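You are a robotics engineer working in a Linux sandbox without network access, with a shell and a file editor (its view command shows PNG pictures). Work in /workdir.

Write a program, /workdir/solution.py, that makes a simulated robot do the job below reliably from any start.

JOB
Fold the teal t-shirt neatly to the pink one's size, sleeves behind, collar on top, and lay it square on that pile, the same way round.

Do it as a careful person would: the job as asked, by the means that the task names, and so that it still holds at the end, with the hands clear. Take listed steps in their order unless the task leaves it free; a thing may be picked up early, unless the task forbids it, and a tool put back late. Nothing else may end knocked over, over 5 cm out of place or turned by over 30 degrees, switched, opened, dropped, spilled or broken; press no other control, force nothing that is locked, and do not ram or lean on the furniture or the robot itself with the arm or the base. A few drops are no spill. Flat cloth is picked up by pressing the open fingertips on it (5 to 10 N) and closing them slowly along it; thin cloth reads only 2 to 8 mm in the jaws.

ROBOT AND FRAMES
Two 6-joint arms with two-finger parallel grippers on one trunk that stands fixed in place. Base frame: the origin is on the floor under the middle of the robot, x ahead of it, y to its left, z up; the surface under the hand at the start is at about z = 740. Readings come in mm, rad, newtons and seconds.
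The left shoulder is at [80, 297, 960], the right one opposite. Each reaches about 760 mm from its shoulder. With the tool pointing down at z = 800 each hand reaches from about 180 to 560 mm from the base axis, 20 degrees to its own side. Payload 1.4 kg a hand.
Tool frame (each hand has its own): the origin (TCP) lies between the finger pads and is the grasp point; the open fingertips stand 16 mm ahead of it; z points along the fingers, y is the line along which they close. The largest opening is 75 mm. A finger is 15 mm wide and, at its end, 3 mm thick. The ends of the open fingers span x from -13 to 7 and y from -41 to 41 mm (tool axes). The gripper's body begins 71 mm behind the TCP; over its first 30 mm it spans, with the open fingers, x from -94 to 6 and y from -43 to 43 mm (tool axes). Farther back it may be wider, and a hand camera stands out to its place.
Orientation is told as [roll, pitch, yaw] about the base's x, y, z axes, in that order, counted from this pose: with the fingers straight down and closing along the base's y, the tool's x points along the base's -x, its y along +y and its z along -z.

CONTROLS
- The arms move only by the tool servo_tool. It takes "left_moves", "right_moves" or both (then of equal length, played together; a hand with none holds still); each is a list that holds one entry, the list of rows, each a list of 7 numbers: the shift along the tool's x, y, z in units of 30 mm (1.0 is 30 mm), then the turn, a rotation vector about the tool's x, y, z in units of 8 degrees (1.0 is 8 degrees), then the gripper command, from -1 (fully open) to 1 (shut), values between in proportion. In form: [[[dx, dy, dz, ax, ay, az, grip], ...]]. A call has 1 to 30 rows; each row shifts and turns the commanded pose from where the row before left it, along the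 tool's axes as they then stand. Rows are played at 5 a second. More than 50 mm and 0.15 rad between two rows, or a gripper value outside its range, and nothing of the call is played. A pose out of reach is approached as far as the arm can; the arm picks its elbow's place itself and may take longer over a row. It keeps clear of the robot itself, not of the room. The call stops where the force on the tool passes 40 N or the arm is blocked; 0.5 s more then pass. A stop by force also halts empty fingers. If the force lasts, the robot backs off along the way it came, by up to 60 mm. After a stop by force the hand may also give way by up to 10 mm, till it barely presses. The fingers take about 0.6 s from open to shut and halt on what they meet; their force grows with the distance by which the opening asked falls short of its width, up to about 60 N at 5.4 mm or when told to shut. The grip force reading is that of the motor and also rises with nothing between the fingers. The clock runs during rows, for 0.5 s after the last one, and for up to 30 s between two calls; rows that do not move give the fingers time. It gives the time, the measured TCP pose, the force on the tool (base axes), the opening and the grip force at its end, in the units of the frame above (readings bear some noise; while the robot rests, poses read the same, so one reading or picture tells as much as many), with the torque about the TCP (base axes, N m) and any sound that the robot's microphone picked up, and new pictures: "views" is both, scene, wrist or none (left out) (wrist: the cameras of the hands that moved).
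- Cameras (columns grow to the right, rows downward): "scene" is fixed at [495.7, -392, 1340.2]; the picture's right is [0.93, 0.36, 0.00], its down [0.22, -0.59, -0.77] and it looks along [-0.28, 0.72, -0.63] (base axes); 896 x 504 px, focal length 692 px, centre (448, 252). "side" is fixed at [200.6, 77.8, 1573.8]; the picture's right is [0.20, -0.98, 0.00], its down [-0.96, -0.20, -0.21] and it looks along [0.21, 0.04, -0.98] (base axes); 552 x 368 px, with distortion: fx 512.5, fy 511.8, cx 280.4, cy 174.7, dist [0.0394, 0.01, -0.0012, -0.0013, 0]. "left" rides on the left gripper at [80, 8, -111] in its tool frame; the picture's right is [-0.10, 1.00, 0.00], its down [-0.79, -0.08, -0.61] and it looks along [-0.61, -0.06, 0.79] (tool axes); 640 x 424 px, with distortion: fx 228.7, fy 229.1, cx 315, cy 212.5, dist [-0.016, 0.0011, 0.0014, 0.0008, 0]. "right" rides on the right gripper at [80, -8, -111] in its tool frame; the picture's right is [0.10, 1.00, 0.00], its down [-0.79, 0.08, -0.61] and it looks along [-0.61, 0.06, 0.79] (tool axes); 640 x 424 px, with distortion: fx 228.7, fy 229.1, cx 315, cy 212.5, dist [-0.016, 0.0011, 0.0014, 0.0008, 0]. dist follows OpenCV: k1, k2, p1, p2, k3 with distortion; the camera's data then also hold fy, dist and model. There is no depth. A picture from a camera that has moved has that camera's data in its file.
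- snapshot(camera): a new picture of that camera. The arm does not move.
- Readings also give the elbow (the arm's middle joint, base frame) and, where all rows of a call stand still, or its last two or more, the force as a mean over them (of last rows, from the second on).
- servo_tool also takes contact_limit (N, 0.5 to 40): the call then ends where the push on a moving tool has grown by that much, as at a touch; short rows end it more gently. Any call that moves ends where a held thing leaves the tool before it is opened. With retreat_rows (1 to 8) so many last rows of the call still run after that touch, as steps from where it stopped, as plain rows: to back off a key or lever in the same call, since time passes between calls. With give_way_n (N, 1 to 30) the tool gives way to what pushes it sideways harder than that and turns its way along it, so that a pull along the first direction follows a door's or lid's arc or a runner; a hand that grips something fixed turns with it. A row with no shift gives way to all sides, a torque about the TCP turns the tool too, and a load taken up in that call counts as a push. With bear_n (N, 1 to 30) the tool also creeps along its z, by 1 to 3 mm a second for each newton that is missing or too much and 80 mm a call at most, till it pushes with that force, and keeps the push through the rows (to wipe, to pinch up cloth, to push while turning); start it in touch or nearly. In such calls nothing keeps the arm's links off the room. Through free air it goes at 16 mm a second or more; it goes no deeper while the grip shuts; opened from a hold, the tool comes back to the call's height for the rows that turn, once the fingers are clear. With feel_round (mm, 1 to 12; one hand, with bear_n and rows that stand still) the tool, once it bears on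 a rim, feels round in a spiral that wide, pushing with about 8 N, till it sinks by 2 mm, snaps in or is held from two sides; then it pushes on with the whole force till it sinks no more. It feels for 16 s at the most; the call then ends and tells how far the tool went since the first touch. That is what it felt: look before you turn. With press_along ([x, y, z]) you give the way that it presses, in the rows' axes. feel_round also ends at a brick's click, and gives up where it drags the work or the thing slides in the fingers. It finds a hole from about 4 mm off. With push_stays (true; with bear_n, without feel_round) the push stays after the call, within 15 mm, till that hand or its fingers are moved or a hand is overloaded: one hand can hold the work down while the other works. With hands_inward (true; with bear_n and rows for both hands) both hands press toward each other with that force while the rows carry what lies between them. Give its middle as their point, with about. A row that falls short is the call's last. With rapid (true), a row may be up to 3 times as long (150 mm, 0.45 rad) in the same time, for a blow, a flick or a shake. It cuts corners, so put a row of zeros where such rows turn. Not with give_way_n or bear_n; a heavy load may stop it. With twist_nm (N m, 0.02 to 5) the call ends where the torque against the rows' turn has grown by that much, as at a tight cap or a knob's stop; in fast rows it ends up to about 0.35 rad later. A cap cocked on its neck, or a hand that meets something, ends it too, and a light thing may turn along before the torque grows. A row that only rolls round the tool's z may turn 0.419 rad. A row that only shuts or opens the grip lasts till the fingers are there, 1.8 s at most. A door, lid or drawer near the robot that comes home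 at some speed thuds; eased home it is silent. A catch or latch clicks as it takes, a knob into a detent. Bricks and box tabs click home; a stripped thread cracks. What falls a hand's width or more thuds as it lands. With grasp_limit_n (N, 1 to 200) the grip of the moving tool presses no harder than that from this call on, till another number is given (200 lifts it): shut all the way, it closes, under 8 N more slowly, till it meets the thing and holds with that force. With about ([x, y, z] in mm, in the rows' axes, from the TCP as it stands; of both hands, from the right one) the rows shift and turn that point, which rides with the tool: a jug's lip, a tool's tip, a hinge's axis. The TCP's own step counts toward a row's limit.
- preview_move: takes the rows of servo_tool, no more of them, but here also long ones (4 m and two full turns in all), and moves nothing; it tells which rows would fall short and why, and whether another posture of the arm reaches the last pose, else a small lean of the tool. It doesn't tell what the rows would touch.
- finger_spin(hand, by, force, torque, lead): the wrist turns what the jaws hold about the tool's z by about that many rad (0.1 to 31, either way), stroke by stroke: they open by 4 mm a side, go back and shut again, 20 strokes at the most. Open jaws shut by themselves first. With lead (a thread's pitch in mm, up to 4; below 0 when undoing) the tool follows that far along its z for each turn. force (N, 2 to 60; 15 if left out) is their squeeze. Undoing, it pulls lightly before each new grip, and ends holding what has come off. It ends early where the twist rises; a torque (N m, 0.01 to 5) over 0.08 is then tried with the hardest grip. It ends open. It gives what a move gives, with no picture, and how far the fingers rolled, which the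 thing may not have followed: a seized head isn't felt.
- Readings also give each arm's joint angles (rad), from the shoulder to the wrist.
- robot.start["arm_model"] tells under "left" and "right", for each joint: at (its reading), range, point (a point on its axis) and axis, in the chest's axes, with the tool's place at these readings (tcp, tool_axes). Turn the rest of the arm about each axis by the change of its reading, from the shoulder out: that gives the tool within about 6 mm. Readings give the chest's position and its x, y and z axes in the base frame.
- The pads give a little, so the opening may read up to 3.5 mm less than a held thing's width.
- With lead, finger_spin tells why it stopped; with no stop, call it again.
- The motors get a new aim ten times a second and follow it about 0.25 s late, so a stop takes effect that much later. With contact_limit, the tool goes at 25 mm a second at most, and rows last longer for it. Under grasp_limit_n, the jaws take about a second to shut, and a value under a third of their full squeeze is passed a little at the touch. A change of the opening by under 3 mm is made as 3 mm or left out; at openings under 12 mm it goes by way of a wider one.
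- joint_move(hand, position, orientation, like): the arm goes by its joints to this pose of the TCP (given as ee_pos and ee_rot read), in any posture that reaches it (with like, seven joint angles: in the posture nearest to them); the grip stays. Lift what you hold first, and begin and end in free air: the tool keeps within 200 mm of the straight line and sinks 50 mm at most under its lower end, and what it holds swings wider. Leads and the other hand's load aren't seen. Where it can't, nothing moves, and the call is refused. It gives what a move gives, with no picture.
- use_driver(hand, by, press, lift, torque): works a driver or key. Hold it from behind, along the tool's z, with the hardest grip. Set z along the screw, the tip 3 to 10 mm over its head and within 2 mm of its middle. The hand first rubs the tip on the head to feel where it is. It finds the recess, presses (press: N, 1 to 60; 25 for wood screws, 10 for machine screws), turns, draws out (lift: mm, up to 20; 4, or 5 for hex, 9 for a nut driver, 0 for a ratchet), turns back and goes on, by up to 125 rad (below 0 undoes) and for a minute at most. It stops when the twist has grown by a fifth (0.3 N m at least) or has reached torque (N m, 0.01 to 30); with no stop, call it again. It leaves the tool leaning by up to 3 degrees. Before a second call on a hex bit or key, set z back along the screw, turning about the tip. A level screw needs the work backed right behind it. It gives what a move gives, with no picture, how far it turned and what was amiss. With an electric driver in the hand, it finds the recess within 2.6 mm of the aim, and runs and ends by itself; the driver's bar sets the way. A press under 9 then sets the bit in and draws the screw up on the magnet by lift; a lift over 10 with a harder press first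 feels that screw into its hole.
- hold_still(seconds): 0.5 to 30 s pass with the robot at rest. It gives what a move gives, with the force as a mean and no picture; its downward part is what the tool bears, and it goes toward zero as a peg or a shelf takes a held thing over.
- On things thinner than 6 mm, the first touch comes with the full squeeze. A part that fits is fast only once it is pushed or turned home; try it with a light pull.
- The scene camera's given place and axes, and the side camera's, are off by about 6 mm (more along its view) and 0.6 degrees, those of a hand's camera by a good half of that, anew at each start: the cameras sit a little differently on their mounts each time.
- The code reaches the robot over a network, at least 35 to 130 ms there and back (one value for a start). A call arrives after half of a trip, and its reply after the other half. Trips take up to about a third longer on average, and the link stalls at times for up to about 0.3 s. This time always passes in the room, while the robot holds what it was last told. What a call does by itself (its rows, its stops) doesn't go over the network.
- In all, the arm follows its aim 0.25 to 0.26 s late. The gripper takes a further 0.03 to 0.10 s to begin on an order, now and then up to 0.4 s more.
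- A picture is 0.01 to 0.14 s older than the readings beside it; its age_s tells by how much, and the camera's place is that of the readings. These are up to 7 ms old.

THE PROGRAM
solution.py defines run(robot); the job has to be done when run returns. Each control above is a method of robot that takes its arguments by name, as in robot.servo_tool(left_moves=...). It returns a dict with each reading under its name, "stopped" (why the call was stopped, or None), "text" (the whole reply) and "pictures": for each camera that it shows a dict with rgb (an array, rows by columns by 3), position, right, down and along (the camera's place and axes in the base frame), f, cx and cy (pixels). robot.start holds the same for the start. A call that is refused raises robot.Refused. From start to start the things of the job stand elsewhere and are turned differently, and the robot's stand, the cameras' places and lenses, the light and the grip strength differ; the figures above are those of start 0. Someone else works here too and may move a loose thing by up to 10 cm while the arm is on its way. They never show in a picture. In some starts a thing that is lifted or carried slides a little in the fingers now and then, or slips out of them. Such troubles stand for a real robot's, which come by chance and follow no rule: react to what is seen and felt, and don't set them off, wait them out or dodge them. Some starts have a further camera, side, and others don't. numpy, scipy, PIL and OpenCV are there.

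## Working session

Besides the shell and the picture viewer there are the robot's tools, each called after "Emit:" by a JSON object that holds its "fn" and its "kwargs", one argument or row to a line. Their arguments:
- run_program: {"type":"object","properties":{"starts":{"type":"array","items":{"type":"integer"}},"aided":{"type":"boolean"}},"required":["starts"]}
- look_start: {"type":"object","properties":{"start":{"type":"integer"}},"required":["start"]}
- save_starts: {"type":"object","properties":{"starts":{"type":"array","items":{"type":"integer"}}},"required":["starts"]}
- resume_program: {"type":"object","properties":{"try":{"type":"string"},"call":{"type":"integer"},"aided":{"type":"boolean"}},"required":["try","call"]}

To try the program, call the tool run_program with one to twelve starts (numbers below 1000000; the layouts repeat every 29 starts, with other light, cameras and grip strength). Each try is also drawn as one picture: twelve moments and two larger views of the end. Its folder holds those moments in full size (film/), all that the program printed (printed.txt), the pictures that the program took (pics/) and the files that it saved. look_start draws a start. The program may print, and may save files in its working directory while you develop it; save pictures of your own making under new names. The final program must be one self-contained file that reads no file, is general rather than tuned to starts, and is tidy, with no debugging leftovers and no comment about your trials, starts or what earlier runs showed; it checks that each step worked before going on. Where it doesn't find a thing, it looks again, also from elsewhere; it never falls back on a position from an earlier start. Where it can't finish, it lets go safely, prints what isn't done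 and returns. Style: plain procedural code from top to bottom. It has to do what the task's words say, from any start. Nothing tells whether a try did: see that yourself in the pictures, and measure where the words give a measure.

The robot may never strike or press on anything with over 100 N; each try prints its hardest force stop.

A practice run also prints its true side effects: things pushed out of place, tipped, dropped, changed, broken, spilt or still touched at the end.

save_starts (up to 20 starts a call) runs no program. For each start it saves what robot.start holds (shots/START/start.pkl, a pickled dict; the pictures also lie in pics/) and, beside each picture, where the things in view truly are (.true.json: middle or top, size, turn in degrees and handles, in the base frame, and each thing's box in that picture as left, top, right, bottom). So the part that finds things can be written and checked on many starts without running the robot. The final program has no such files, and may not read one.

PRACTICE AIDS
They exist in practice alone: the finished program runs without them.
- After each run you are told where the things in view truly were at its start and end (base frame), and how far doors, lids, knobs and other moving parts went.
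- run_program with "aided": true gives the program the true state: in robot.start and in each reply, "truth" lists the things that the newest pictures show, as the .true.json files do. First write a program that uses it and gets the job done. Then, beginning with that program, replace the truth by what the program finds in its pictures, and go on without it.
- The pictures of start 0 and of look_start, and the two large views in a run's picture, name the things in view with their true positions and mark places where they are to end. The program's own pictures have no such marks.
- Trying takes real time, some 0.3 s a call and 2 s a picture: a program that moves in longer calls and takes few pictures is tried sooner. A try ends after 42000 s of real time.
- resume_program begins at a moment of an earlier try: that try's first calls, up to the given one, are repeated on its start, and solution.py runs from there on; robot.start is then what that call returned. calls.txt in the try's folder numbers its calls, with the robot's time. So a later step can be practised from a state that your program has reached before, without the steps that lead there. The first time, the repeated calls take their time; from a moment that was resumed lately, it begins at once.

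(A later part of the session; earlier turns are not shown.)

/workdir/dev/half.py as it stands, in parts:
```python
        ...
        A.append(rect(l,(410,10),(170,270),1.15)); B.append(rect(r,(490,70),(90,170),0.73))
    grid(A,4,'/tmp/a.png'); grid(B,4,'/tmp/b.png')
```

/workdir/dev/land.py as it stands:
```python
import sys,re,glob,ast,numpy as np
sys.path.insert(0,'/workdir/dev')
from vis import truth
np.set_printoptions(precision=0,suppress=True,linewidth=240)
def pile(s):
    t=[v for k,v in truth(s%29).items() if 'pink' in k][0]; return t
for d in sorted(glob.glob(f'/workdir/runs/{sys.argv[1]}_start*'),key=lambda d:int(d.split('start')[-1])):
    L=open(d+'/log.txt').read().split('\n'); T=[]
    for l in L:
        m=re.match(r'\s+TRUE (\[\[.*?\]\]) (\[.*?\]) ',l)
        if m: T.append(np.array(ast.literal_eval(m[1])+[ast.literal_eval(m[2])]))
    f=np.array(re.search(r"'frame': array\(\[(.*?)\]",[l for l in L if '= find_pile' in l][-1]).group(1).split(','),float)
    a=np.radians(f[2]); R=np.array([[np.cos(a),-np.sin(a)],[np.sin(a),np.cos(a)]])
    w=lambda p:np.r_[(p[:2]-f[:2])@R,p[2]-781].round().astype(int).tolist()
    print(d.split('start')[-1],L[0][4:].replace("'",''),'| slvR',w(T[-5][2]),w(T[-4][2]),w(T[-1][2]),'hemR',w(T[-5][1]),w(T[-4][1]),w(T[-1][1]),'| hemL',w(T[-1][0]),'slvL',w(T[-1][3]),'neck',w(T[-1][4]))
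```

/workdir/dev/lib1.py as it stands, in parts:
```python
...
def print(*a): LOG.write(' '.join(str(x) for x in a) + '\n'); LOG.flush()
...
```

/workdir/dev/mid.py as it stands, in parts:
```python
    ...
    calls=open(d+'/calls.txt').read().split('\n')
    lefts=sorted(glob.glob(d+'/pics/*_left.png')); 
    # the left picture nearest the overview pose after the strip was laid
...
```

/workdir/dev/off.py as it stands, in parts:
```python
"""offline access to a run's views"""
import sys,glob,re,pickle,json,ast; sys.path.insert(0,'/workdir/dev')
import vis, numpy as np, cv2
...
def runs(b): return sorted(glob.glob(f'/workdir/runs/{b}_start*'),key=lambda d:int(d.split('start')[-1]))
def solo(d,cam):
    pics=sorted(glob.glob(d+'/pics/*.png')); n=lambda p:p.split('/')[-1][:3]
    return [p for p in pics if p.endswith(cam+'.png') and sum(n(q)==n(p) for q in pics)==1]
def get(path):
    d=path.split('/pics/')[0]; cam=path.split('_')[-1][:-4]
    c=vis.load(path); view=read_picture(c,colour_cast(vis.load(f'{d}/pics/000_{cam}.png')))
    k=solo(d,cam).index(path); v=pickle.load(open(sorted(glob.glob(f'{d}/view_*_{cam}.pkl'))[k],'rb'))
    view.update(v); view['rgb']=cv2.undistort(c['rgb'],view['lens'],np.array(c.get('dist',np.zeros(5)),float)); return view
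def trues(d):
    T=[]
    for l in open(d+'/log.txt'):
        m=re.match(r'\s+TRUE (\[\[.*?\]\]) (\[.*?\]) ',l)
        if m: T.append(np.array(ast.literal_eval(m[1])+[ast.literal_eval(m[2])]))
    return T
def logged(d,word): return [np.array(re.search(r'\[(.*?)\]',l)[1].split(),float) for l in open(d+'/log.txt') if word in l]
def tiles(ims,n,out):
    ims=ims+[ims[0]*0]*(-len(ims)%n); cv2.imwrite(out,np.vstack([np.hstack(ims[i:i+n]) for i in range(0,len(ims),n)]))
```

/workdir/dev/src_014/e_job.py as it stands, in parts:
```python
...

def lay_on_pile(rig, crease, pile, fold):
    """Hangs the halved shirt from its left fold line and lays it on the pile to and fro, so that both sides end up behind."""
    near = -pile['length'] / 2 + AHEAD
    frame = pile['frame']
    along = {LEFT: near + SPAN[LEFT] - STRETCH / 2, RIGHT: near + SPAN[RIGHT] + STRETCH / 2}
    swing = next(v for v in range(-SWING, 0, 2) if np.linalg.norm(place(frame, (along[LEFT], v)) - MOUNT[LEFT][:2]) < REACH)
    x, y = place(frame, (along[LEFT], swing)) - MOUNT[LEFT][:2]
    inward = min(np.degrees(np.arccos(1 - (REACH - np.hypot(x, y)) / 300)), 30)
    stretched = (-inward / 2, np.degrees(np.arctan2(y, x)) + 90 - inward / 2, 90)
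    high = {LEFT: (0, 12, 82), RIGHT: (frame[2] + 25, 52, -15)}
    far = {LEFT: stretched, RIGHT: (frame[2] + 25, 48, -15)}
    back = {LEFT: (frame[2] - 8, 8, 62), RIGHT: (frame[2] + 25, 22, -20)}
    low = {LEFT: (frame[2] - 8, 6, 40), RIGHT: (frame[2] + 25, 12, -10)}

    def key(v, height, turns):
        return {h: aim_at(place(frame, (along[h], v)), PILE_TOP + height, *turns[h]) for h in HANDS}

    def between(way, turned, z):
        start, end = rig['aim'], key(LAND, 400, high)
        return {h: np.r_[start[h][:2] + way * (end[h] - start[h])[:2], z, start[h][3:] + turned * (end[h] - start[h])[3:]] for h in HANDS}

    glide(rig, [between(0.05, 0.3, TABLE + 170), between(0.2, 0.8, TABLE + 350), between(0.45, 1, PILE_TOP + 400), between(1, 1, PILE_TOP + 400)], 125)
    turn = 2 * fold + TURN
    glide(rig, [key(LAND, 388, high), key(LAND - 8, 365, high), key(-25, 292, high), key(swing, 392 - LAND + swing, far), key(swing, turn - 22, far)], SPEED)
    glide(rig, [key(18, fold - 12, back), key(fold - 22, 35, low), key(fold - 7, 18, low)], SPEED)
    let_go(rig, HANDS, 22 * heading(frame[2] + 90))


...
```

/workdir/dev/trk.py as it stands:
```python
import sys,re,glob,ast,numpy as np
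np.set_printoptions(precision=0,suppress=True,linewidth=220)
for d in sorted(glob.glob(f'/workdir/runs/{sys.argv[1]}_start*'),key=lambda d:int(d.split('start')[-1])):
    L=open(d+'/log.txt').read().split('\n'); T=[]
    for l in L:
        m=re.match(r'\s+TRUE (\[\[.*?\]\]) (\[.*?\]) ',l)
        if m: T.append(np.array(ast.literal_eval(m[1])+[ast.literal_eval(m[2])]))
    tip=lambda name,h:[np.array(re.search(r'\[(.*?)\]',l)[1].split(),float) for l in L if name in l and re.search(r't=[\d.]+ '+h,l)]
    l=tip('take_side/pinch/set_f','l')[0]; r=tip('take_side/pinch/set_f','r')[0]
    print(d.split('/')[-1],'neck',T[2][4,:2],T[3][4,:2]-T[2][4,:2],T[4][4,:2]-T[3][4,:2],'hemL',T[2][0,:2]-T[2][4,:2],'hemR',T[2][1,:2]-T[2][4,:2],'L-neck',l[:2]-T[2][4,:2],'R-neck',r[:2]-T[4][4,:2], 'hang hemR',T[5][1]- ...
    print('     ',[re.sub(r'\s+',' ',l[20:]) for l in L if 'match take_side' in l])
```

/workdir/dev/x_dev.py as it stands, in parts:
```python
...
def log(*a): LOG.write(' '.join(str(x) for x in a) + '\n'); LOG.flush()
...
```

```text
truly, parts that move: white card box inner wall turns from 90 (shut) to 0 (open) degrees: 0 at the start, 0 to 0 on the way, 0 at the end; white card box wall top turns from 90 (shut) to 0 (open) degrees: 0 at the start, 0 to 0 on the way, 0 at the end; white card box front wall turns from 90 (shut) to 0 (open) degrees: -0 at the start, -0 to -0 on the way, -0 at the end; white card box left front ear turns from 90 (shut) to 0 (open) degrees: 0 at the start, 0 to 0 on the way, 0 at the end; white card box right front ear turns from 90 (shut) to 0 (open) degrees: 0 at the start, 0 to 0 on the way, 0 at the end; white card box right side turns from 90 (shut) to 0 (open) degrees: 0 at the start, 0 to 0 on the way, 0 at the end; white card box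 right back ear turns from 90 (shut) to 0 (open) degrees: 0 at the start, 0 to 0 on the way, 0 at the end; white card box left side turns from 90 (shut) to 0 (open) degrees: 0 at the start, 0 to 0 on the way, 0 at the end
beyond the far, left, near and right edge: [ 9.  4. -7. 23.]

start 1: the program ran to its end; ended at 104 s after 66 calls; force stops 0; side effects: none; picture: runs/014_start1/film.png
truly, at the start (base frame, mm): teal t-shirt middle [432.0, 127.0, 742.0], its own corners (two of the hem, then the upper outer ends) [[169.0, 304.0, 742.0], [176.0, -61.0, 743.0], [564.0, -145.0, 743.0], [553.0, 404.0, 743.0]], the middle of its top edge [656.0, 132.0, 742.0], 100% lying open; folded pink t-shirt middle [324.0, -346.0, 771.0], turned -90.0 degrees; folded grey t-shirt middle [321.0, -343.0, 750.0], turned -92.0 degrees
truly, at the end (base frame, mm): teal t-shirt middle [322.0, -349.0, 795.0], its own corners (two of the hem, then the upper outer ends) [[442.0, -279.0, 783.0], [417.0, -362.0, 783.0], [322.0, -321.0, 782.0], [361.0, -361.0, 789.0]], the middle of its top edge [440.0, -335.0, 786.0], 29% lying open; white card box right front ear middle [212.0, -532.0, 741.0], turned to 0.0 degrees (shut 90.0, open 0.0); white card box front wall middle [313.0, -533.0, 741.0], turned to -0.0 degrees (shut 90.0, open 0.0); white card box wall top middle [313.0, -510.0, 741.0], turned to 0.0 degrees (shut 90.0, open 0.0); white card box right side middle [212.0, -623.0, 741.0], turned to 0.0 degrees (shut 90.0, open 0.0); white card box inner wall middle [313.0, -488.0, 741.0], turned to 0.0 degrees (shut 90.0, open 0.0); white card box middle [313.0, -623.0, 741.0], turned 180.0 degrees; folded pink t-shirt middle [324.0, -346.0, 771.0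], turned -90.0 degrees; white card box right back ear middle [212.0, -713.0, 741.0], turned to 0.0 degrees (shut 90.0, open 0.0); white card box left front ear middle [413.0, -532.0, 741.0], turned to 0.0 degrees (shut 90.0, open 0.0); white card box back wall middle [313.0, -714.0, 741.0], turned to -0.0 degrees (shut 90.0, open 0.0); white card box left side middle [413.0, -623.0, 741.0], turned to 0.0 degrees (shut 90.0, open 0.0); folded grey t-shirt middle [321.0, -343.0, 750.0], turned -92.0 degrees; brown heat tape middle [483.0, -520.0, 748.0], turned -90.0 degrees; white card box left back ear middle [413.0, -713.0, 741.0], turned to 0.0 degrees (shut 90.0, open 0.0); blue tin middle [483.0, -610.0, 748.0], turned -90.0 degrees
truly, parts that move: white card box inner wall turns from 90 (shut) to 0 (open) degrees: 0 at the start, 0 to 0 on the way, 0 at the end; white card box wall top turns from 90 (shut) to 0 (open) degrees: 0 at the start, 0 to 0 on the way, 0 at the end; white card box front wall turns from 90 (shut) to 0 (open) degrees: -0 at the start, -0 to -0 on the way, -0 at the end; white card box left front ear turns from 90 (shut) to 0 (open) degrees: 0 at the start, 0 to 0 on the way, 0 at the end; white card box right front ear turns from 90 (shut) to 0 (open) degrees: 0 at the start, 0 to 0 on the way, 0 at the end; white card box right side turns from 90 (shut) to 0 (open) degrees: 0 at the start, 0 to 0 on the way, 0 at the end; white card box right back ear turns from 90 (shut) to 0 (open) degrees: 0 at the start, 0 to 0 on the way, 0 at the end; white card box back wall turns from 90 (shut) to 0 (open) degrees: -0 at the start, -0 to -0 on the way, -0 at the end
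beyond the far, left, near and right edge: [14.  8. -5. 39.]

start 0: the program ran to its end; ended at 110 s after 64 calls; force stops 0; side effects: none; picture: runs/014_start0/film.png
truly, at the start (base frame, mm): teal t-shirt middle [489.0, 122.0, 742.0], its own corners (two of the hem, then the upper outer ends) [[226.0, 299.0, 742.0], [233.0, -66.0, 743.0], [621.0, -150.0, 743.0], [610.0, 399.0, 743.0]], the middle of its top edge [713.0, 127.0, 742.0], 100% lying open; folded pink t-shirt middle [334.0, -323.0, 771.0], turned -90.0 degrees; folded grey t-shirt middle [331.0, -320.0, 750.0], turned -93.0 degrees
truly, at the end (base frame, mm): teal t-shirt middle [317.0, -321.0, 796.0], its own corners (two of the hem, then the upper outer ends) [[441.0, -258.0, 783.0], [406.0, -334.0, 783.0], [313.0, -290.0, 784.0], [348.0, -321.0, 795.0]], the middle of its top edge [441.0, -327.0, 789.0], 29% lying open; white card box right front ear middle [212.0, -532.0, 741.0], turned to 0.0 degrees (shut 90.0, open 0.0); white card box front wall middle [313.0, -533.0, 741.0], turned to -0.0 degrees (shut 90.0, open 0.0); white card box wall top middle [313.0, -510.0, 741.0], turned to 0.0 degrees (shut 90.0, open 0.0); white card box inner wall middle [313.0, -488.0, 741.0], turned to 0.0 degrees (shut 90.0, open 0.0); white card box right side middle [212.0, -623.0, 741.0], turned to 0.0 degrees (shut 90.0, open 0.0); white card box middle [313.0, -623.0, 741.0], turned 180.0 degrees; white card box left front ear middle [413.0, -532.0, 741.0], turned to 0.0 degrees (shut 90.0, open 0.0); white card box right back ear middle [212.0, -713.0, 741.0], turned to 0.0 degrees (shut 90.0, open 0.0); white card box back wall middle [313.0, -714.0, 741.0],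 turned to -0.0 degrees (shut 90.0, open 0.0); folded pink t-shirt middle [334.0, -323.0, 771.0], turned -90.0 degrees; white card box left side middle [413.0, -623.0, 741.0], turned to 0.0 degrees (shut 90.0, open 0.0); folded grey t-shirt middle [331.0, -320.0, 750.0], turned -93.0 degrees; brown heat tape middle [483.0, -520.0, 748.0], turned -90.0 degrees; blue tin middle [483.0, -610.0, 748.0], turned -90.0 degrees; white card box left back ear middle [413.0, -713.0, 741.0], turned to 0.0 degrees (shut 90.0, open 0.0)
truly, parts that move: white card box inner wall turns from 90 (shut) to 0 (open) degrees: 0 at the start, 0 to 0 on the way, 0 at the end; white card box wall top turns from 90 (shut) to 0 (open) degrees: 0 at the start, 0 to 0 on the way, 0 at the end; white card box front wall turns from 90 (shut) to 0 (open) degrees: -0 at the start, -0 to -0 on the way, -0 at the end; white card box left front ear turns from 90 (shut) to 0 (open) degrees: 0 at the start, 0 to 0 on the way, 0 at the end; white card box right front ear turns from 90 (shut) to 0 (open) degrees: 0 at the start, 0 to 0 on the way, 0 at the end; white card box right side turns from 90 (shut) to 0 (open) degrees: 0 at the start, 0 to 0 on the way, 0 at the end; white card box right back ear turns from 90 (shut) to 0 (open) degrees: 0 at the start, 0 to 0 on the way, 0 at the end; white card box back wall turns from 90 (shut) to 0 (open) degrees: -0 at the start, -0 to -0 on the way, -0 at the end
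beyond the far, left, near and right edge: [ 5. 10. 12. 30.]

start 22: the program ran to its end; ended at 115 s after 66 calls; force stops 0; side effects: none; picture: runs/014_start22/film.png
truly, at the start (base frame, mm): teal t-shirt middle [483.0, 137.0, 742.0], its own corners (two of the hem, then the upper outer ends) [[241.0, 342.0, 742.0], [208.0, -21.0, 743.0], [585.0, -148.0, 742.0], [634.0, 399.0, 742.0]], the middle of its top edge [706.0, 117.0, 742.0], 100% lying open; folded pink t-shirt middle [335.0, -330.0, 771.0], turned -81.0 degrees; folded grey t-shirt middle [335.0, -321.0, 750.0], turned -84.0 degrees; white card box inner wall middle [313.0, -488.0, 741.0], turned to 0.0 degrees (shut 90.0, open 0.0)
truly, at the end (base frame, mm): teal t-shirt middle [333.0, -325.0, 797.0], its own corners (two of the hem, then the upper outer ends) [[441.0, -238.0, 782.0], [441.0, -311.0, 783.0], [349.0, -293.0, 782.0], [382.0, -352.0, 791.0]], the middle of its top edge [448.0, -307.0, 795.0], 26% lying open; white card box right front ear middle [212.0, -532.0, 741.0], turned to 0.0 degrees (shut 90.0, open 0.0); white card box front wall middle [313.0, -533.0, 741.0], turned to -0.0 degrees (shut 90.0, open 0.0); white card box wall top middle [313.0, -510.0, 741.0], turned to 0.0 degrees (shut 90.0, open 0.0); white card box right side middle [212.0, -623.0, 741.0], turned to 0.0 degrees (shut 90.0, open 0.0); white card box inner wall middle [313.0, -488.0, 741.0], turned to 0.0 degrees (shut 90.0, open 0.0); white card box middle [313.0, -623.0, 741.0], turned 180.0 degrees; white card box left front ear middle [413.0, -532.0, 741.0], turned to 0.0 degrees (shut 90.0, open 0.0); white card box right back ear middle [212.0, -713.0, 741.0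], turned to 0.0 degrees (shut 90.0, open 0.0); white card box back wall middle [313.0, -714.0, 741.0], turned to -0.0 degrees (shut 90.0, open 0.0); folded pink t-shirt middle [335.0, -330.0, 771.0], turned -81.0 degrees; white card box left side middle [413.0, -623.0, 741.0], turned to 0.0 degrees (shut 90.0, open 0.0); folded grey t-shirt middle [335.0, -321.0, 750.0], turned -84.0 degrees; brown heat tape middle [483.0, -520.0, 748.0], turned -90.0 degrees; white card box left back ear middle [413.0, -713.0, 741.0], turned to 0.0 degrees (shut 90.0, open 0.0); blue tin middle [483.0, -610.0, 748.0], turned -90.0 degrees
truly, parts that move: white card box inner wall turns from 90 (shut) to 0 (open) degrees: 0 at the start, 0 to 0 on the way, 0 at the end; white card box wall top turns from 90 (shut) to 0 (open) degrees: 0 at the start, 0 to 0 on the way, 0 at the end; white card box front wall turns from 90 (shut) to 0 (open) degrees: -0 at the start, -0 to -0 on the way, -0 at the end; white card box left front ear turns from 90 (shut) to 0 (open) degrees: 0 at the start, 0 to 0 on the way, 0 at the end; white card box right front ear turns from 90 (shut) to 0 (open) degrees: 0 at the start, 0 to 0 on the way, 0 at the end; white card box right side turns from 90 (shut) to 0 (open) degrees: 0 at the start, 0 to 0 on the way, 0 at the end; white card box back wall turns from 90 (shut) to 0 (open) degrees: -0 at the start, -0 to -0 on the way, -0 at the end; white card box right back ear turns from 90 (shut) to 0 (open) degrees: 0 at the start, 0 to 0 on the way, 0 at the end
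beyond the far, left, near and right edge: [13. 11.  1. -5.]

start 7: the program ran to its end; ended at 107 s after 64 calls; force stops 0; side effects: none; picture: runs/014_start7/film.png
truly, at the start (base frame, mm): teal t-shirt middle [434.0, 131.0, 742.0], its own corners (two of the hem, then the upper outer ends) [[169.0, 305.0, 742.0], [181.0, -60.0, 743.0], [570.0, -139.0, 742.0], [552.0, 410.0, 743.0]], the middle of its top edge [658.0, 138.0, 742.0], 100% lying open; folded pink t-shirt middle [391.0, -349.0, 771.0], turned -89.0 degrees; folded grey t-shirt middle [388.0, -346.0, 750.0], turned -92.0 degrees
truly, at the end (base frame, mm): teal t-shirt middle [392.0, -344.0, 798.0], its own corners (two of the hem, then the upper outer ends) [[502.0, -260.0, 783.0], [496.0, -365.0, 783.0], [410.0, -298.0, 782.0], [434.0, -373.0, 802.0]], the middle of its top edge [507.0, -334.0, 789.0], 27% lying open; white card box right front ear middle [212.0, -532.0, 741.0], turned to 0.0 degrees (shut 90.0, open 0.0); white card box front wall middle [313.0, -533.0, 741.0], turned to -0.0 degrees (shut 90.0, open 0.0); white card box wall top middle [313.0, -510.0, 741.0], turned to 0.0 degrees (shut 90.0, open 0.0); white card box right side middle [212.0, -623.0, 741.0], turned to 0.0 degrees (shut 90.0, open 0.0); white card box inner wall middle [313.0, -488.0, 741.0], turned to 0.0 degrees (shut 90.0, open 0.0); white card box middle [313.0, -623.0, 741.0], turned 180.0 degrees; white card box right back ear middle [212.0, -713.0, 741.0], turned to 0.0 degrees (shut 90.0, open 0.0); white card box left front ear middle [413.0, -532.0, 741.0], turned to 0.0 degrees (shut 90.0, open 0.0); white card box back wall middle [313.0, -714.0, 741.0],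 turned to -0.0 degrees (shut 90.0, open 0.0); white card box left side middle [413.0, -623.0, 741.0], turned to 0.0 degrees (shut 90.0, open 0.0); folded pink t-shirt middle [391.0, -349.0, 771.0], turned -89.0 degrees; folded grey t-shirt middle [388.0, -346.0, 750.0], turned -92.0 degrees; brown heat tape middle [483.0, -520.0, 748.0], turned -90.0 degrees; white card box left back ear middle [413.0, -713.0, 741.0], turned to 0.0 degrees (shut 90.0, open 0.0); blue tin middle [483.0, -610.0, 748.0], turned -90.0 degrees
truly, parts that move: white card box inner wall turns from 90 (shut) to 0 (open) degrees: 0 at the start, 0 to 0 on the way, 0 at the end; white card box wall top turns from 90 (shut) to 0 (open) degrees: 0 at the start, 0 to 0 on the way, 0 at the end; white card box front wall turns from 90 (shut) to 0 (open) degrees: -0 at the start, -0 to -0 on the way, -0 at the end; white card box left front ear turns from 90 (shut) to 0 (open) degrees: 0 at the start, 0 to 0 on the way, 0 at the end; white card box right front ear turns from 90 (shut) to 0 (open) degrees: 0 at the start, 0 to 0 on the way, 0 at the end; white card box left side turns from 90 (shut) to 0 (open) degrees: 0 at the start, 0 to 0 on the way, 0 at the end; white card box back wall turns from 90 (shut) to 0 (open) degrees: -0 at the start, -0 to -0 on the way, -0 at the end; white card box left back ear turns from 90 (shut) to 0 (open) degrees: 0 at the start, 0 to 0 on the way, 0 at the end
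beyond the far, left, near and right edge: [21. 18. -4. 20.]

start 26: the program ran to its end; ended at 106 s after 64 calls; force stops 0; side effects: none; picture: runs/014_start26/film.png
truly, at the start (base frame, mm): teal t-shirt middle [447.0, 95.0, 742.0], its own corners (two of the hem, then the upper outer ends) [[187.0, 277.0, 742.0], [187.0, -87.0, 743.0], [574.0, -180.0, 743.0], [574.0, 369.0, 743.0]], the middle of its top edge [671.0, 95.0, 742.0], 100% lying open; folded pink t-shirt middle [360.0, -336.0, 771.0], turned -76.0 degrees; folded grey t-shirt middle [359.0, -327.0, 750.0], turned -79.0 degrees
truly, at the end (base frame, mm): teal t-shirt middle [351.0, -336.0, 797.0], its own corners (two of the hem, then the upper outer ends) [[456.0, -250.0, 783.0], [457.0, -340.0, 783.0], [352.0, -302.0, 782.0], [399.0, -351.0, 800.0]], the middle of its top edge [464.0, -312.0, 788.0], 27% lying open; white card box right front ear middle [212.0, -532.0, 741.0], turned to 0.0 degrees (shut 90.0, open 0.0); white card box front wall middle [313.0, -533.0, 741.0], turned to -0.0 degrees (shut 90.0, open 0.0); white card box right side middle [212.0, -623.0, 741.0], turned to 0.0 degrees (shut 90.0, open 0.0); white card box wall top middle [313.0, -510.0, 741.0], turned to 0.0 degrees (shut 90.0, open 0.0); white card box inner wall middle [313.0, -488.0, 741.0], turned to 0.0 degrees (shut 90.0, open 0.0); white card box middle [313.0, -623.0, 741.0], turned 180.0 degrees; white card box right back ear middle [212.0, -713.0, 741.0], turned to 0.0 degrees (shut 90.0, open 0.0); white card box left front ear middle [413.0, -532.0, 741.0], turned to 0.0 degrees (shut 90.0, open 0.0); white card box back wall middle [313.0, -714.0, 741.0],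 turned to -0.0 degrees (shut 90.0, open 0.0); white card box left side middle [413.0, -623.0, 741.0], turned to 0.0 degrees (shut 90.0, open 0.0); folded pink t-shirt middle [360.0, -336.0, 771.0], turned -76.0 degrees; folded grey t-shirt middle [359.0, -327.0, 750.0], turned -79.0 degrees; brown heat tape middle [483.0, -520.0, 748.0], turned -90.0 degrees; white card box left back ear middle [413.0, -713.0, 741.0], turned to 0.0 degrees (shut 90.0, open 0.0); blue tin middle [483.0, -610.0, 748.0], turned -90.0 degrees
truly, parts that move: white card box inner wall turns from 90 (shut) to 0 (open) degrees: 0 at the start, 0 to 0 on the way, 0 at the end; white card box wall top turns from 90 (shut) to 0 (open) degrees: 0 at the start, 0 to 0 on the way, 0 at the end; white card box front wall turns from 90 (shut) to 0 (open) degrees: -0 at the start, -0 to -0 on the way, -0 at the end; white card box right front ear turns from 90 (shut) to 0 (open) degrees: 0 at the start, 0 to 0 on the way, 0 at the end; white card box left front ear turns from 90 (shut) to 0 (open) degrees: 0 at the start, 0 to 0 on the way, 0 at the end; white card box right side turns from 90 (shut) to 0 (open) degrees: 0 at the start, 0 to 0 on the way, 0 at the end; white card box left side turns from 90 (shut) to 0 (open) degrees: 0 at the start, 0 to 0 on the way, 0 at the end; white card box back wall turns from 90 (shut) to 0 (open) degrees: -0 at the start, -0 to -0 on the way, -0 at the end
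beyond the far, left, near and right edge: [ 6.  7. -2. 25.]
```

```bash
cd /workdir; cp -r src dev/src_014; python3 dev/fin.py 014; python3 dev/trk.py 014 | cut -c1-200; python3 dev/land.py 014; grep -h '!!' runs/014_*/log.txt | sort | uniq -c | head
```

```text
014_start0 neck [521.   2.] [-2.  6.] [-9. 34.] hemL [-15. 176.] hemR [  -6. -179.] L-neck [-208.   88.] R-neck [-40.  90.] hang hemR [ -25.   -8. -189.] slvR [-114.  -55. -258.]
      ['frame [291. -13.3 2.1] moved [ 1. -3.3 2.1] lean [ 0. -0. -0.] met 0.55 543', 'frame [510.6 20.3 1.9] moved [-2.4 2.5 1.8] lean [-0. -0. -0.] met 0.99 524']
014_start1 neck [517. -10.] [-2.  5.] [-7. 36.] hemL [ -2. 172.] hemR [ -18. -171.] L-neck [-204.   95.] R-neck [-30.  85.] hang hemR [  -9.   -1. -193.] slvR [ -94.  -39. -270.]
      ['frame [289.7 -19. -0.2] moved [-0.3 -9. -0.2] lean [-0. -0. 0.3] met 0.55 574', 'frame [512. 7.3 -1.2] moved [-0.9 4.2 1.1] lean [-0. -0. -0.] met 0.98 434']
014_start4 neck [540.  -6.] [-2.  6.] [-9. 30.] hemL [-16. 172.] hemR [ -45. -154.] L-neck [-210.  108.] R-neck [-38.  90.] hang hemR [ -34.   24. -178.] slvR [-146.  -34. -240.]
      ['frame [306.4 -1.5 0.9] moved [16.4 -6.2 0.9] lean [-0. -0. 0.3] met 0.51 518', 'frame [529.1 17.3 0.8] moved [ 0.1 -7.8 1.8] lean [ 0. -0. -0.] met 1.00 408']
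014_start7 neck [510.   3.] [-2.  4.] [-4. 28.] hemL [-12. 155.] hemR [  -3. -177.] L-neck [-207.   84.] R-neck [-36.  84.] hang hemR [   0.   -6. -194.] slvR [ -90.  -35. -272.]
      ['frame [284.2 -19.4 3.7] moved [-5.8 -9.4 3.7] lean [-0. -0.1 0.3] met 0.51 570', 'frame [508.4 15.2 3.4] moved [ 3.1 -2.7 1.7] lean [ 0. -0. -0.] met 0.92 416']
014_start8 neck [519.  30.] [-1.  4.] [-4. 29.] hemL [  2. 170.] hemR [ -21. -177.] L-neck [-197.  103.] R-neck [-24.  93.] hang hemR [ -41.  -13. -197.] slvR [-141.  -59. -239.]
      ['frame [294.1 29.7 -1.3] moved [ 4.1 3.5 -1.3] lean [-0. -0.1 0.2] met 0.54 578', 'frame [522.3 50.4 -1.5] moved [4.7 2.8 1.8] lean [ 0. 0. -0.] met 0.93 511']
014_start11 neck [523.   7.] [-2.  4.] [-13.  36.] hemL [  0. 171.] hemR [  -6. -176.] L-neck [-208.   96.] R-neck [-30.  89.] hang hemR [ -52.   18. -189.] slvR [-146.  -41. -232.]
      ['frame [291. -1.6 0.9] moved [ 1. -7.6 0.9] lean [-0. -0.1 0.4] met 0.53 507', 'frame [514.2 26.9 0. ] moved [0.6 2.1 1.1] lean [ 0. -0. -0.] met 0.93 508']
014_start12 neck [518.  -4.] [-2.  5.] [-10.  36.] hemL [ -9. 185.] hemR [  -1. -172.] L-neck [-212.   99.] R-neck [-39.  77.] hang hemR [  16.   -1. -181.] slvR [ -69.  -44. -277.]
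      ['frame [284.3 -10. 1.5] moved [-5.7 -5.1 1.5] lean [-0.1 -0.1 0.7] met 0.50 511', 'frame [504.5 9.5 -3.3] moved [-2.1 -9.3 -2.8] lean [-0. -0. 0.] met 0.97 438']
014_start13 neck [530.  12.] [-1.  4.] [-4. 29.] hemL [ -1. 157.] hemR [ -10. -181.] L-neck [-212.   98.] R-neck [-37.  98.] hang hemR [ -44.    5. -197.] slvR [-133.  -71. -240.]
      ['frame [294. 3.2 0.7] moved [ 4. -11.6 0.7] lean [ 0. -0.1 0.2] met 0.55 516', 'frame [521.9 35.5 -3.3] moved [ 5.2 6.6 -2. ] lean [ 0. 0. -0.] met 0.80 517']
014_start17 neck [500. -16.] [0. 6.] [-5. 31.] hemL [  8. 166.] hemR [ -68. -165.] L-neck [-196.  114.] R-neck [-27. 109.] hang hemR [ -44.   14. -197.] slvR [-140.  -26. -245.]
      ['frame [270.6 -5.1 -4. ] moved [-19.4 -4.2 -4. ] lean [-0. -0.1 0.4] met 0.41 559', 'frame [493.5 14.1 -5.1] moved [-1.1 11.8 0.9] lean [-0. -0. -0.] met 0.69 462']
014_start22 neck [510.   8.] [-2.  6.] [-11.  34.] hemL [-15. 172.] hemR [   3. -175.] L-neck [-206.   81.] R-neck [-35.  85.] hang hemR [   1.    4. -197.] slvR [ -76.  -50. -274.]
      ['frame [285.8 -17.5 3.9] moved [-4.2 -7.5 3.9] lean [ 0. -0. -0.] met 0.51 536', 'frame [504.9 27.9 2.4] moved [-1.7 7.2 0.5] lean [ 0. 0. -0.] met 0.97 407']
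014_start26 neck [518.  -1.] [-2.  6.] [-8. 32.] hemL [-14. 177.] hemR [ -14. -165.] L-neck [-211.   95.] R-neck [-34.  92.] hang hemR [  -6.    0. -179.] slvR [ -94.  -60. -264.]
      ['frame [288.1 -14.6 2.8] moved [-1.9 -4.6 2.8] lean [-0. -0.1 0.3] met 0.49 536', 'frame [514.6 21.8 -0.6] moved [ 4.9 2.4 -1.5] lean [-0. -0. 0.] met 0.75 453']
014_start27 neck [522. -15.] [-1.  3.] [-13.  27.] hemL [  1. 161.] hemR [ -24. -181.] L-neck [-206.  100.] R-neck [-29.  94.] hang hemR [ -67.   14. -196.] slvR [-154.  -63. -228.]
      ['frame [289.6 -17.8 -0.3] moved [-0.4 -7.8 -0.3] lean [ 0. -0.1 0.3] met 0.58 521', 'frame [515.2 5.1 -5.7] moved [ 2.4 1.1 -3.4] lean [ 0. 0. -0.] met 0.80 454']
0 {ASKEW: 8, SWING: 76} | slvR [-6, 35, 45] [-18, 40, 5] [-18, 41, 3] hemR [84, 80, 114] [74, -5, 2] [74, -5, 2] | hemL [111, 71, 2] slvL [17, 10, 14] neck [109, 2, 8]
1 {SWING: 60} | slvR [17, 46, 45] [-2, 36, 5] [-4, 35, 1] hemR [103, 82, 122] [91, -11, 2] [89, -9, 2] | hemL [117, 73, 2] slvL [34, -6, 8] neck [113, 17, 5]
4 {} | slvR [-42, 20, 73] [-52, -21, 1] [-51, -21, 1] hemR [63, 90, 135] [56, -30, 6] [53, -18, 2] | hemL [109, 26, 2] slvL [22, -27, 4] neck [103, -19, 5]
7 {LAND: 100} | slvR [18, 64, 39] [18, 54, 5] [18, 55, 1] hemR [109, 89, 117] [102, -17, 2] [101, -15, 2] | hemL [111, 89, 2] slvL [39, -21, 21] neck [113, 15, 8]
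8 {} | slvR [-56, 18, 61] [-55, 27, 1] [-55, 27, 1] hemR [44, 65, 103] [39, 1, 2] [41, 2, 2] | hemL [108, 64, 2] slvL [40, 9, 6] neck [91, -11, 8]
11 {STRETCH: -8} | slvR [-60, 63, 68] [-54, -2, 1] [-54, -2, 1] hemR [38, 115, 111] [53, -8, 5] [50, -4, 2] | hemL [113, 73, 2] slvL [58, 36, 1] neck [95, 0, 6]
12 {SWING: 76} | slvR [48, 26, 62] [27, 23, 8] [26, 24, 2] hemR [133, 68, 158] [113, -42, 2] [114, -38, 2] | hemL [125, 51, 1] slvL [24, -32, 15] neck [118, 16, 8]
13 {SWING: 76} | slvR [-37, 26, 47] [-35, 31, 1] [-36, 30, 1] hemR [60, 91, 90] [58, 2, 12] [55, 8, 2] | hemL [112, 81, 2] slvL [31, -24, 11] neck [97, -9, 7]
17 {ASKEW: 8} | slvR [-27, 42, 45] [-39, 47, 1] [-39, 46, 1] hemR [60, 98, 93] [51, 33, 8] [50, 34, 2] | hemL [107, 100, -8] slvL [27, -13, 8] neck [97, -3, 7]
22 {LAND: 100, SWING: 76} | slvR [30, 58, 36] [20, 48, 3] [19, 46, 1] hemR [116, 97, 113] [106, 11, 7] [107, 12, 2] | hemL [119, 84, 1] slvL [41, -18, 10] neck [114, 14, 14]
26 {SWING: 60} | slvR [2, 36, 40] [4, 43, 3] [4, 44, 1] hemR [103, 71, 125] [97, -20, 2] [96, -20, 2] | hemL [118, 67, 2] slvL [37, -16, 19] neck [110, 5, 7]
27 {STRETCH: -8} | slvR [-67, 20, 80] [-65, -40, 1] [-61, -34, 1] hemR [23, 94, 112] [5, -30, 2] [-1, -18, 2] | hemL [108, 92, 2] slvL [25, -11, 1] neck [102, -9, 7]
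      1    !! left hand out of reach, approached as far as the arm can: row 1 (row 1: the arm can't take that pose from this posture; short by 0.0 mm and 0.052 rad)
      2    !! stopped in row 8 (left hand): the held thing left the tool; the commanded pose is now the measured one
```

View /tmp/top.png

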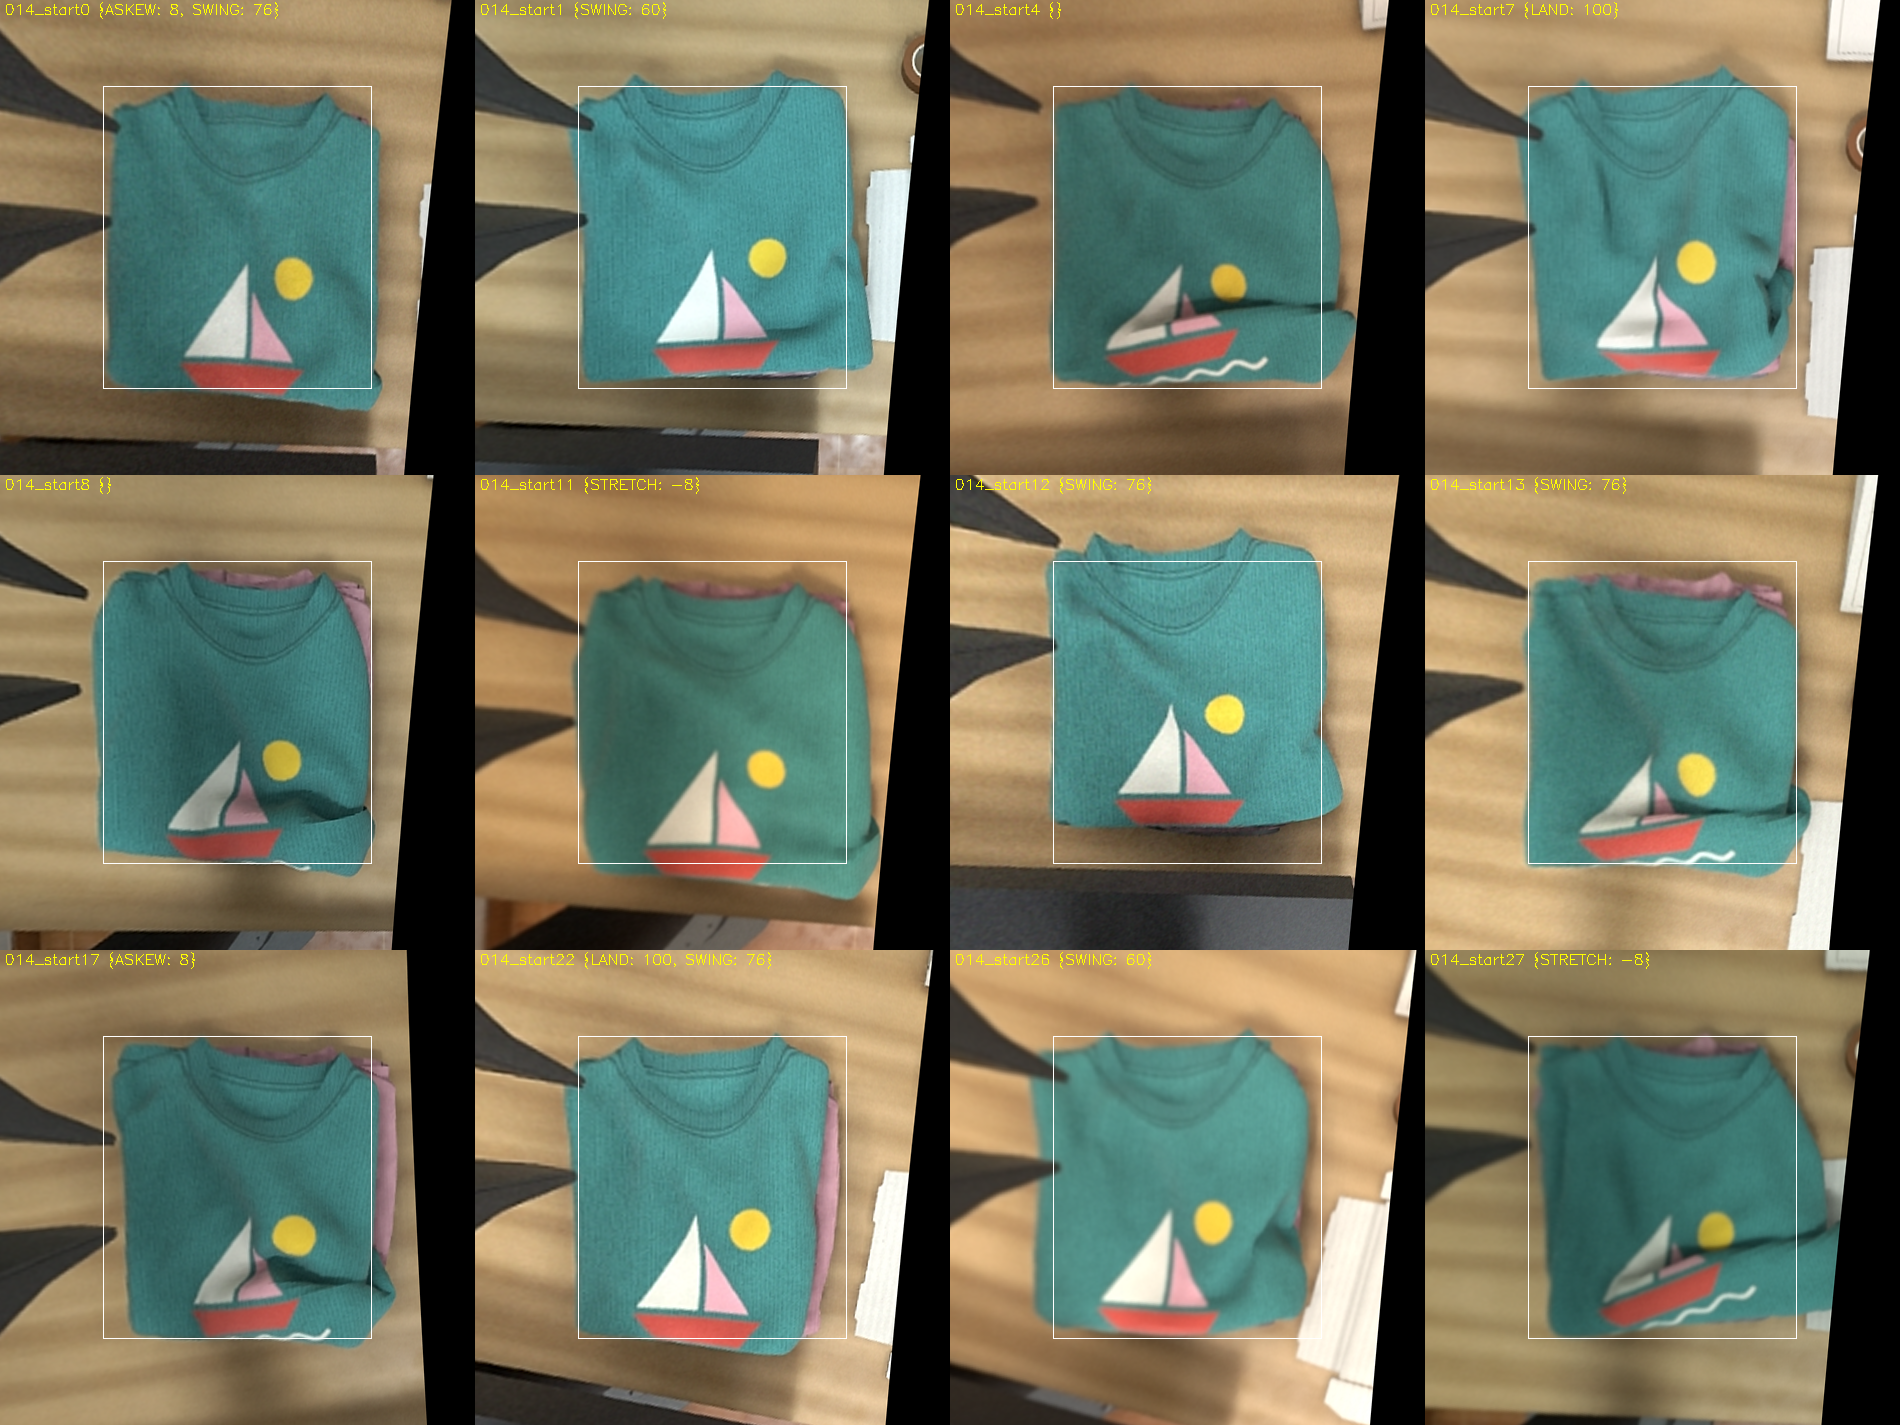

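```bash
cd /workdir; cat > dev/hang.py <<'EOF'
import sys; sys.path.insert(0,'/workdir/dev')
from off import *
b=sys.argv[1]; order=sys.argv[2].split(',') if len(sys.argv)>2 else [d.split('start')[-1] for d in runs(b)]
A=[];B=[];C=[]
for s in order:
    d=f'/workdir/runs/{b}_start{s}'; pics=sorted(glob.glob(d+'/pics/*.png')); n=lambda p:p.split('/')[-1][:3]
    tri=[p[:-9] for p in pics if p.endswith('_left.png') and sum(n(q)==n(p) for q in pics)==3]
    lines=[l for l in open(d+'/log.txt') if 'lay_on_pile  ' in l or 'lay_on_pile/let_go/set' in l]
    tips=np.array([re.search(r'\[(.*?)\]',l)[1].split() for l in lines],float); T=trues(d); k=-(len(tips)//2-1)
    print(s,'R-L',*[(r-l).round() for l,r in zip(tips[::2],tips[1::2])],'neck-R',(T[k-2][4]-tips[1]).round(),'hemL-R',(T[k-2][0]-tips[1]).round(),'slvL-L',(T[k-2][3]-tips[0]).round(), re.findall(r"'turn': array\((.*?)\)",''.join(l for l in open(d+'/log.txt') if '= calib' in l)))
    for L,cam in ((A,'right'),(B,'left'),(C,'scene')):
        im=cv2.imread(tri[k]+f'_{cam}.png'); im=im[:,:500] if cam=='scene' else im[:300,150:] ; im=cv2.resize(im,None,fx=320/im.shape[1],fy=320/im.shape[1],interpolation=cv2.INTER_AREA); cv2.putText(im,s,(4,18),0,0.7,(0,255,255),2); L.append(im)
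tiles(A+B,6,'/tmp/a.png'); tiles(C,6,'/tmp/b.png')
EOF
python3 dev/hang.py 014 4,8,13,17,27,11,0,1,7,12,22,26;  python3 dev/hang.py 013 4,8,13,17,27,11,9,18,20,23,25,28 | cut -c1-150; python3 dev/hang.py 014 4,8,13,17,27,11,0,1,7,12,22,26 >/dev/null
```

```text
4 R-L [160. -22.  -0.] [168. -17.  -7.] [165. -16.  -3.] [179. -18.   1.] neck-R [ 18. -20. -83.] hemL-R [ 30.   5. -48.] slvL-L [ 108.   16. -127.] ['[-3.2,  2.6,  1.7]', '[-2.9, -0.8,  3.2]']
8 R-L [164.  -7.  -3.] [170.   8.  -4.] [173.  -1.  -7.] [183.  -4.  -3.] neck-R [  4.  -8. -95.] hemL-R [ 21.  26. -42.] slvL-L [ 120.   18. -103.] ['[-3.4, -0.5, -0. ]', '[ 0.9, -2.8,  2.2]']
13 R-L [167.  18.  -6.] [172.  19. -11.] [183.  28.   7.] [177.  23.  -1.] neck-R [  18.   -6. -105.] hemL-R [ 36.  29. -48.] slvL-L [  97.   34. -153.] ['[-0.9, -0.9,  3.8]', '[2.6, 0. , 4.5]']
17 R-L [161. -34.   0.] [164. -26.  -6.] [168. -27.  -2.] [174. -24.  -3.] neck-R [  24.   -1. -108.] hemL-R [ 40.  41. -23.] slvL-L [ 108.   21. -140.] ['[ 0.2, -0.2, -0.5]', '[ 3.4, -0.5, -1.5]']
27 R-L [150.  -5.   3.] [149.  10.   1.] [164.  10. -12.] [169.  10. -12.] neck-R [ 16.  -5. -91.] hemL-R [ 42.  26. -31.] slvL-L [  90.   20. -134.] ['[-5.5,  1.7,  0.8]', '[ 1.4, -1.7, -1.2]']
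11 R-L [154.   5.  -5.] [156.  15.  -5.] [161.  11.  -1.] [171.   9.   1.] neck-R [ 14.   6. -96.] hemL-R [ 39.  38. -52.] slvL-L [124.  35. -98.] ['[-3.3,  0.5,  1.5]', '[ 2.1, -0.9,  1.8]']
0 R-L [164.  -1.   0.] [167.  13.  -8.] [170.   9.  -2.] [180.   8.  -1.] neck-R [ 26.   2. -93.] hemL-R [ 32.  30. -42.] slvL-L [  96.   41. -131.] ['[-1.3,  0.2,  0.6]', '[ 1. , -1.8, -0. ]']
1 R-L [166.  -0.  -2.] [169.  11.  -9.] [168.  15.  -6.] [177.  10.  -1.] neck-R [ 26.  -3. -83.] hemL-R [ 31.  36. -39.] slvL-L [ 113.   40. -140.] ['[0.1, 1.7, 0. ]', '[-0.2, -1.5,  0.3]']
7 R-L [167.  -2.  -2.] [170.  10.  -2.] [168.  17.  -9.] [172.  14.  -4.] neck-R [ 28.  -2. -87.] hemL-R [ 33.  38. -28.] slvL-L [ 116.   34. -137.] ['[ 1. ,  1.8, -1.7]', '[-0.4, -2.5, -0. ]']
12 R-L [166.  -7.   3.] [178.   6.  -6.] [163.  16.  -6.] [169.  12.  -0.] neck-R [ 33. -12. -64.] hemL-R [ 44.  11. -38.] slvL-L [ 120.   24. -136.] ['[-0.3,  2.4, -1.5]', '[-4. , -1.6,  4. ]']
22 R-L [169.  24.  -2.] [171.  37.  -8.] [169.  41.  -8.] [172.  37.  -5.] neck-R [ 30.   0. -87.] hemL-R [ 32.  34. -27.] slvL-L [ 112.   56. -143.] ['[ 1.9,  0.7, -2.3]', '[ 0.4, -0.6, -1.1]']
26 R-L [168.  33.  -4.] [170.  55.  -8.] [163.  59.  -6.] [166.  54.  -1.] neck-R [ 25.  -5. -93.] hemL-R [ 34.  13. -45.] slvL-L [ 104.   52. -142.] ['[0.3, 0.2, 0.2]', '[-0.3,  0.3,  0.8]']
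4 R-L [161. -23.   6.] [166. -18.  -8.] [163. -12.  -3.] [173. -11.  -2.] neck-R [ 19. -24. -63.] hemL-R [ 23.  24. -67.] slvL-L [  94.   15. -132.] [
8 R-L [165.  -7.  -3.] [170.   0.  -6.] [176.   1.  -3.] [181.   2.  -2.] neck-R [ 17.  -6. -65.] hemL-R [  6.  23. -83.] slvL-L [  54.   24. -150.] [
13 R-L [167.  12. -10.] [168.  23.  -8.] [174.  23.   1.] [178.  22.   1.] neck-R [ 21.  -6. -82.] hemL-R [ 25.  18. -88.] slvL-L [  60.   25. -176.] 
17 R-L [159. -34.   4.] [160. -32.  -5.] [167. -23.  -1.] [171. -21.  -1.] neck-R [ 40.   4. -67.] hemL-R [ 30.  27. -73.] slvL-L [  95.   12. -156.] 
27 R-L [151.  -0.  -0.] [153.   8.  20.] [164.  10. -16.] [186.  13. -18.] neck-R [ 25.  -7. -65.] hemL-R [ 30.  32. -60.] slvL-L [  70.   33. -143.] 
11 R-L [153.   8.  -2.] [156.  18.  -2.] [165.  16.  -4.] [180.  17.  -2.] neck-R [ 36.   1. -74.] hemL-R [ 28.  30. -68.] slvL-L [  97.   44. -149.] 
9 R-L [163. -38.  -8.] [168. -34.  -4.] [163. -30.  -8.] [169. -36.  -3.] neck-R [ 35. -13. -74.] hemL-R [ 36.  28. -66.] slvL-L [ 112.   18. -155.] [
18 R-L [164.  15.   1.] [166.  24.  -5.] [166.  24.  -0.] [177.  21.   1.] neck-R [ 35.   6. -64.] hemL-R [ 35.  21. -62.] slvL-L [ 102.   46. -151.] 
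20 R-L [162.   5.  -0.] [169.  21.  -7.] [170.  25.   0.] [168.  30.  -4.] neck-R [ 35.  -1. -48.] hemL-R [ 20.  24. -84.] slvL-L [  97.   42. -156.] 
23 R-L [163.  -3.  -1.] [171.  17.  -1.] [166.  22.  -3.] [170.  19.   1.] neck-R [ 17.  -2. -41.] hemL-R [ 25.  19. -50.] slvL-L [  80.   33. -153.] 
25 R-L [162. -24.  -2.] [166. -18.  -1.] [168.  -5.  -6.] [178. -10.  -2.] neck-R [ 30.  -4. -49.] hemL-R [ 30.  25. -64.] slvL-L [ 124.   29. -151.] 
28 R-L [165.  -7.  -6.] [166.   3.  -5.] [170.  15.  -8.] [179.  11.  -3.] neck-R [ 41.   8. -65.] hemL-R [ 28.  38. -89.] slvL-L [  91.   12. -171.] 
```

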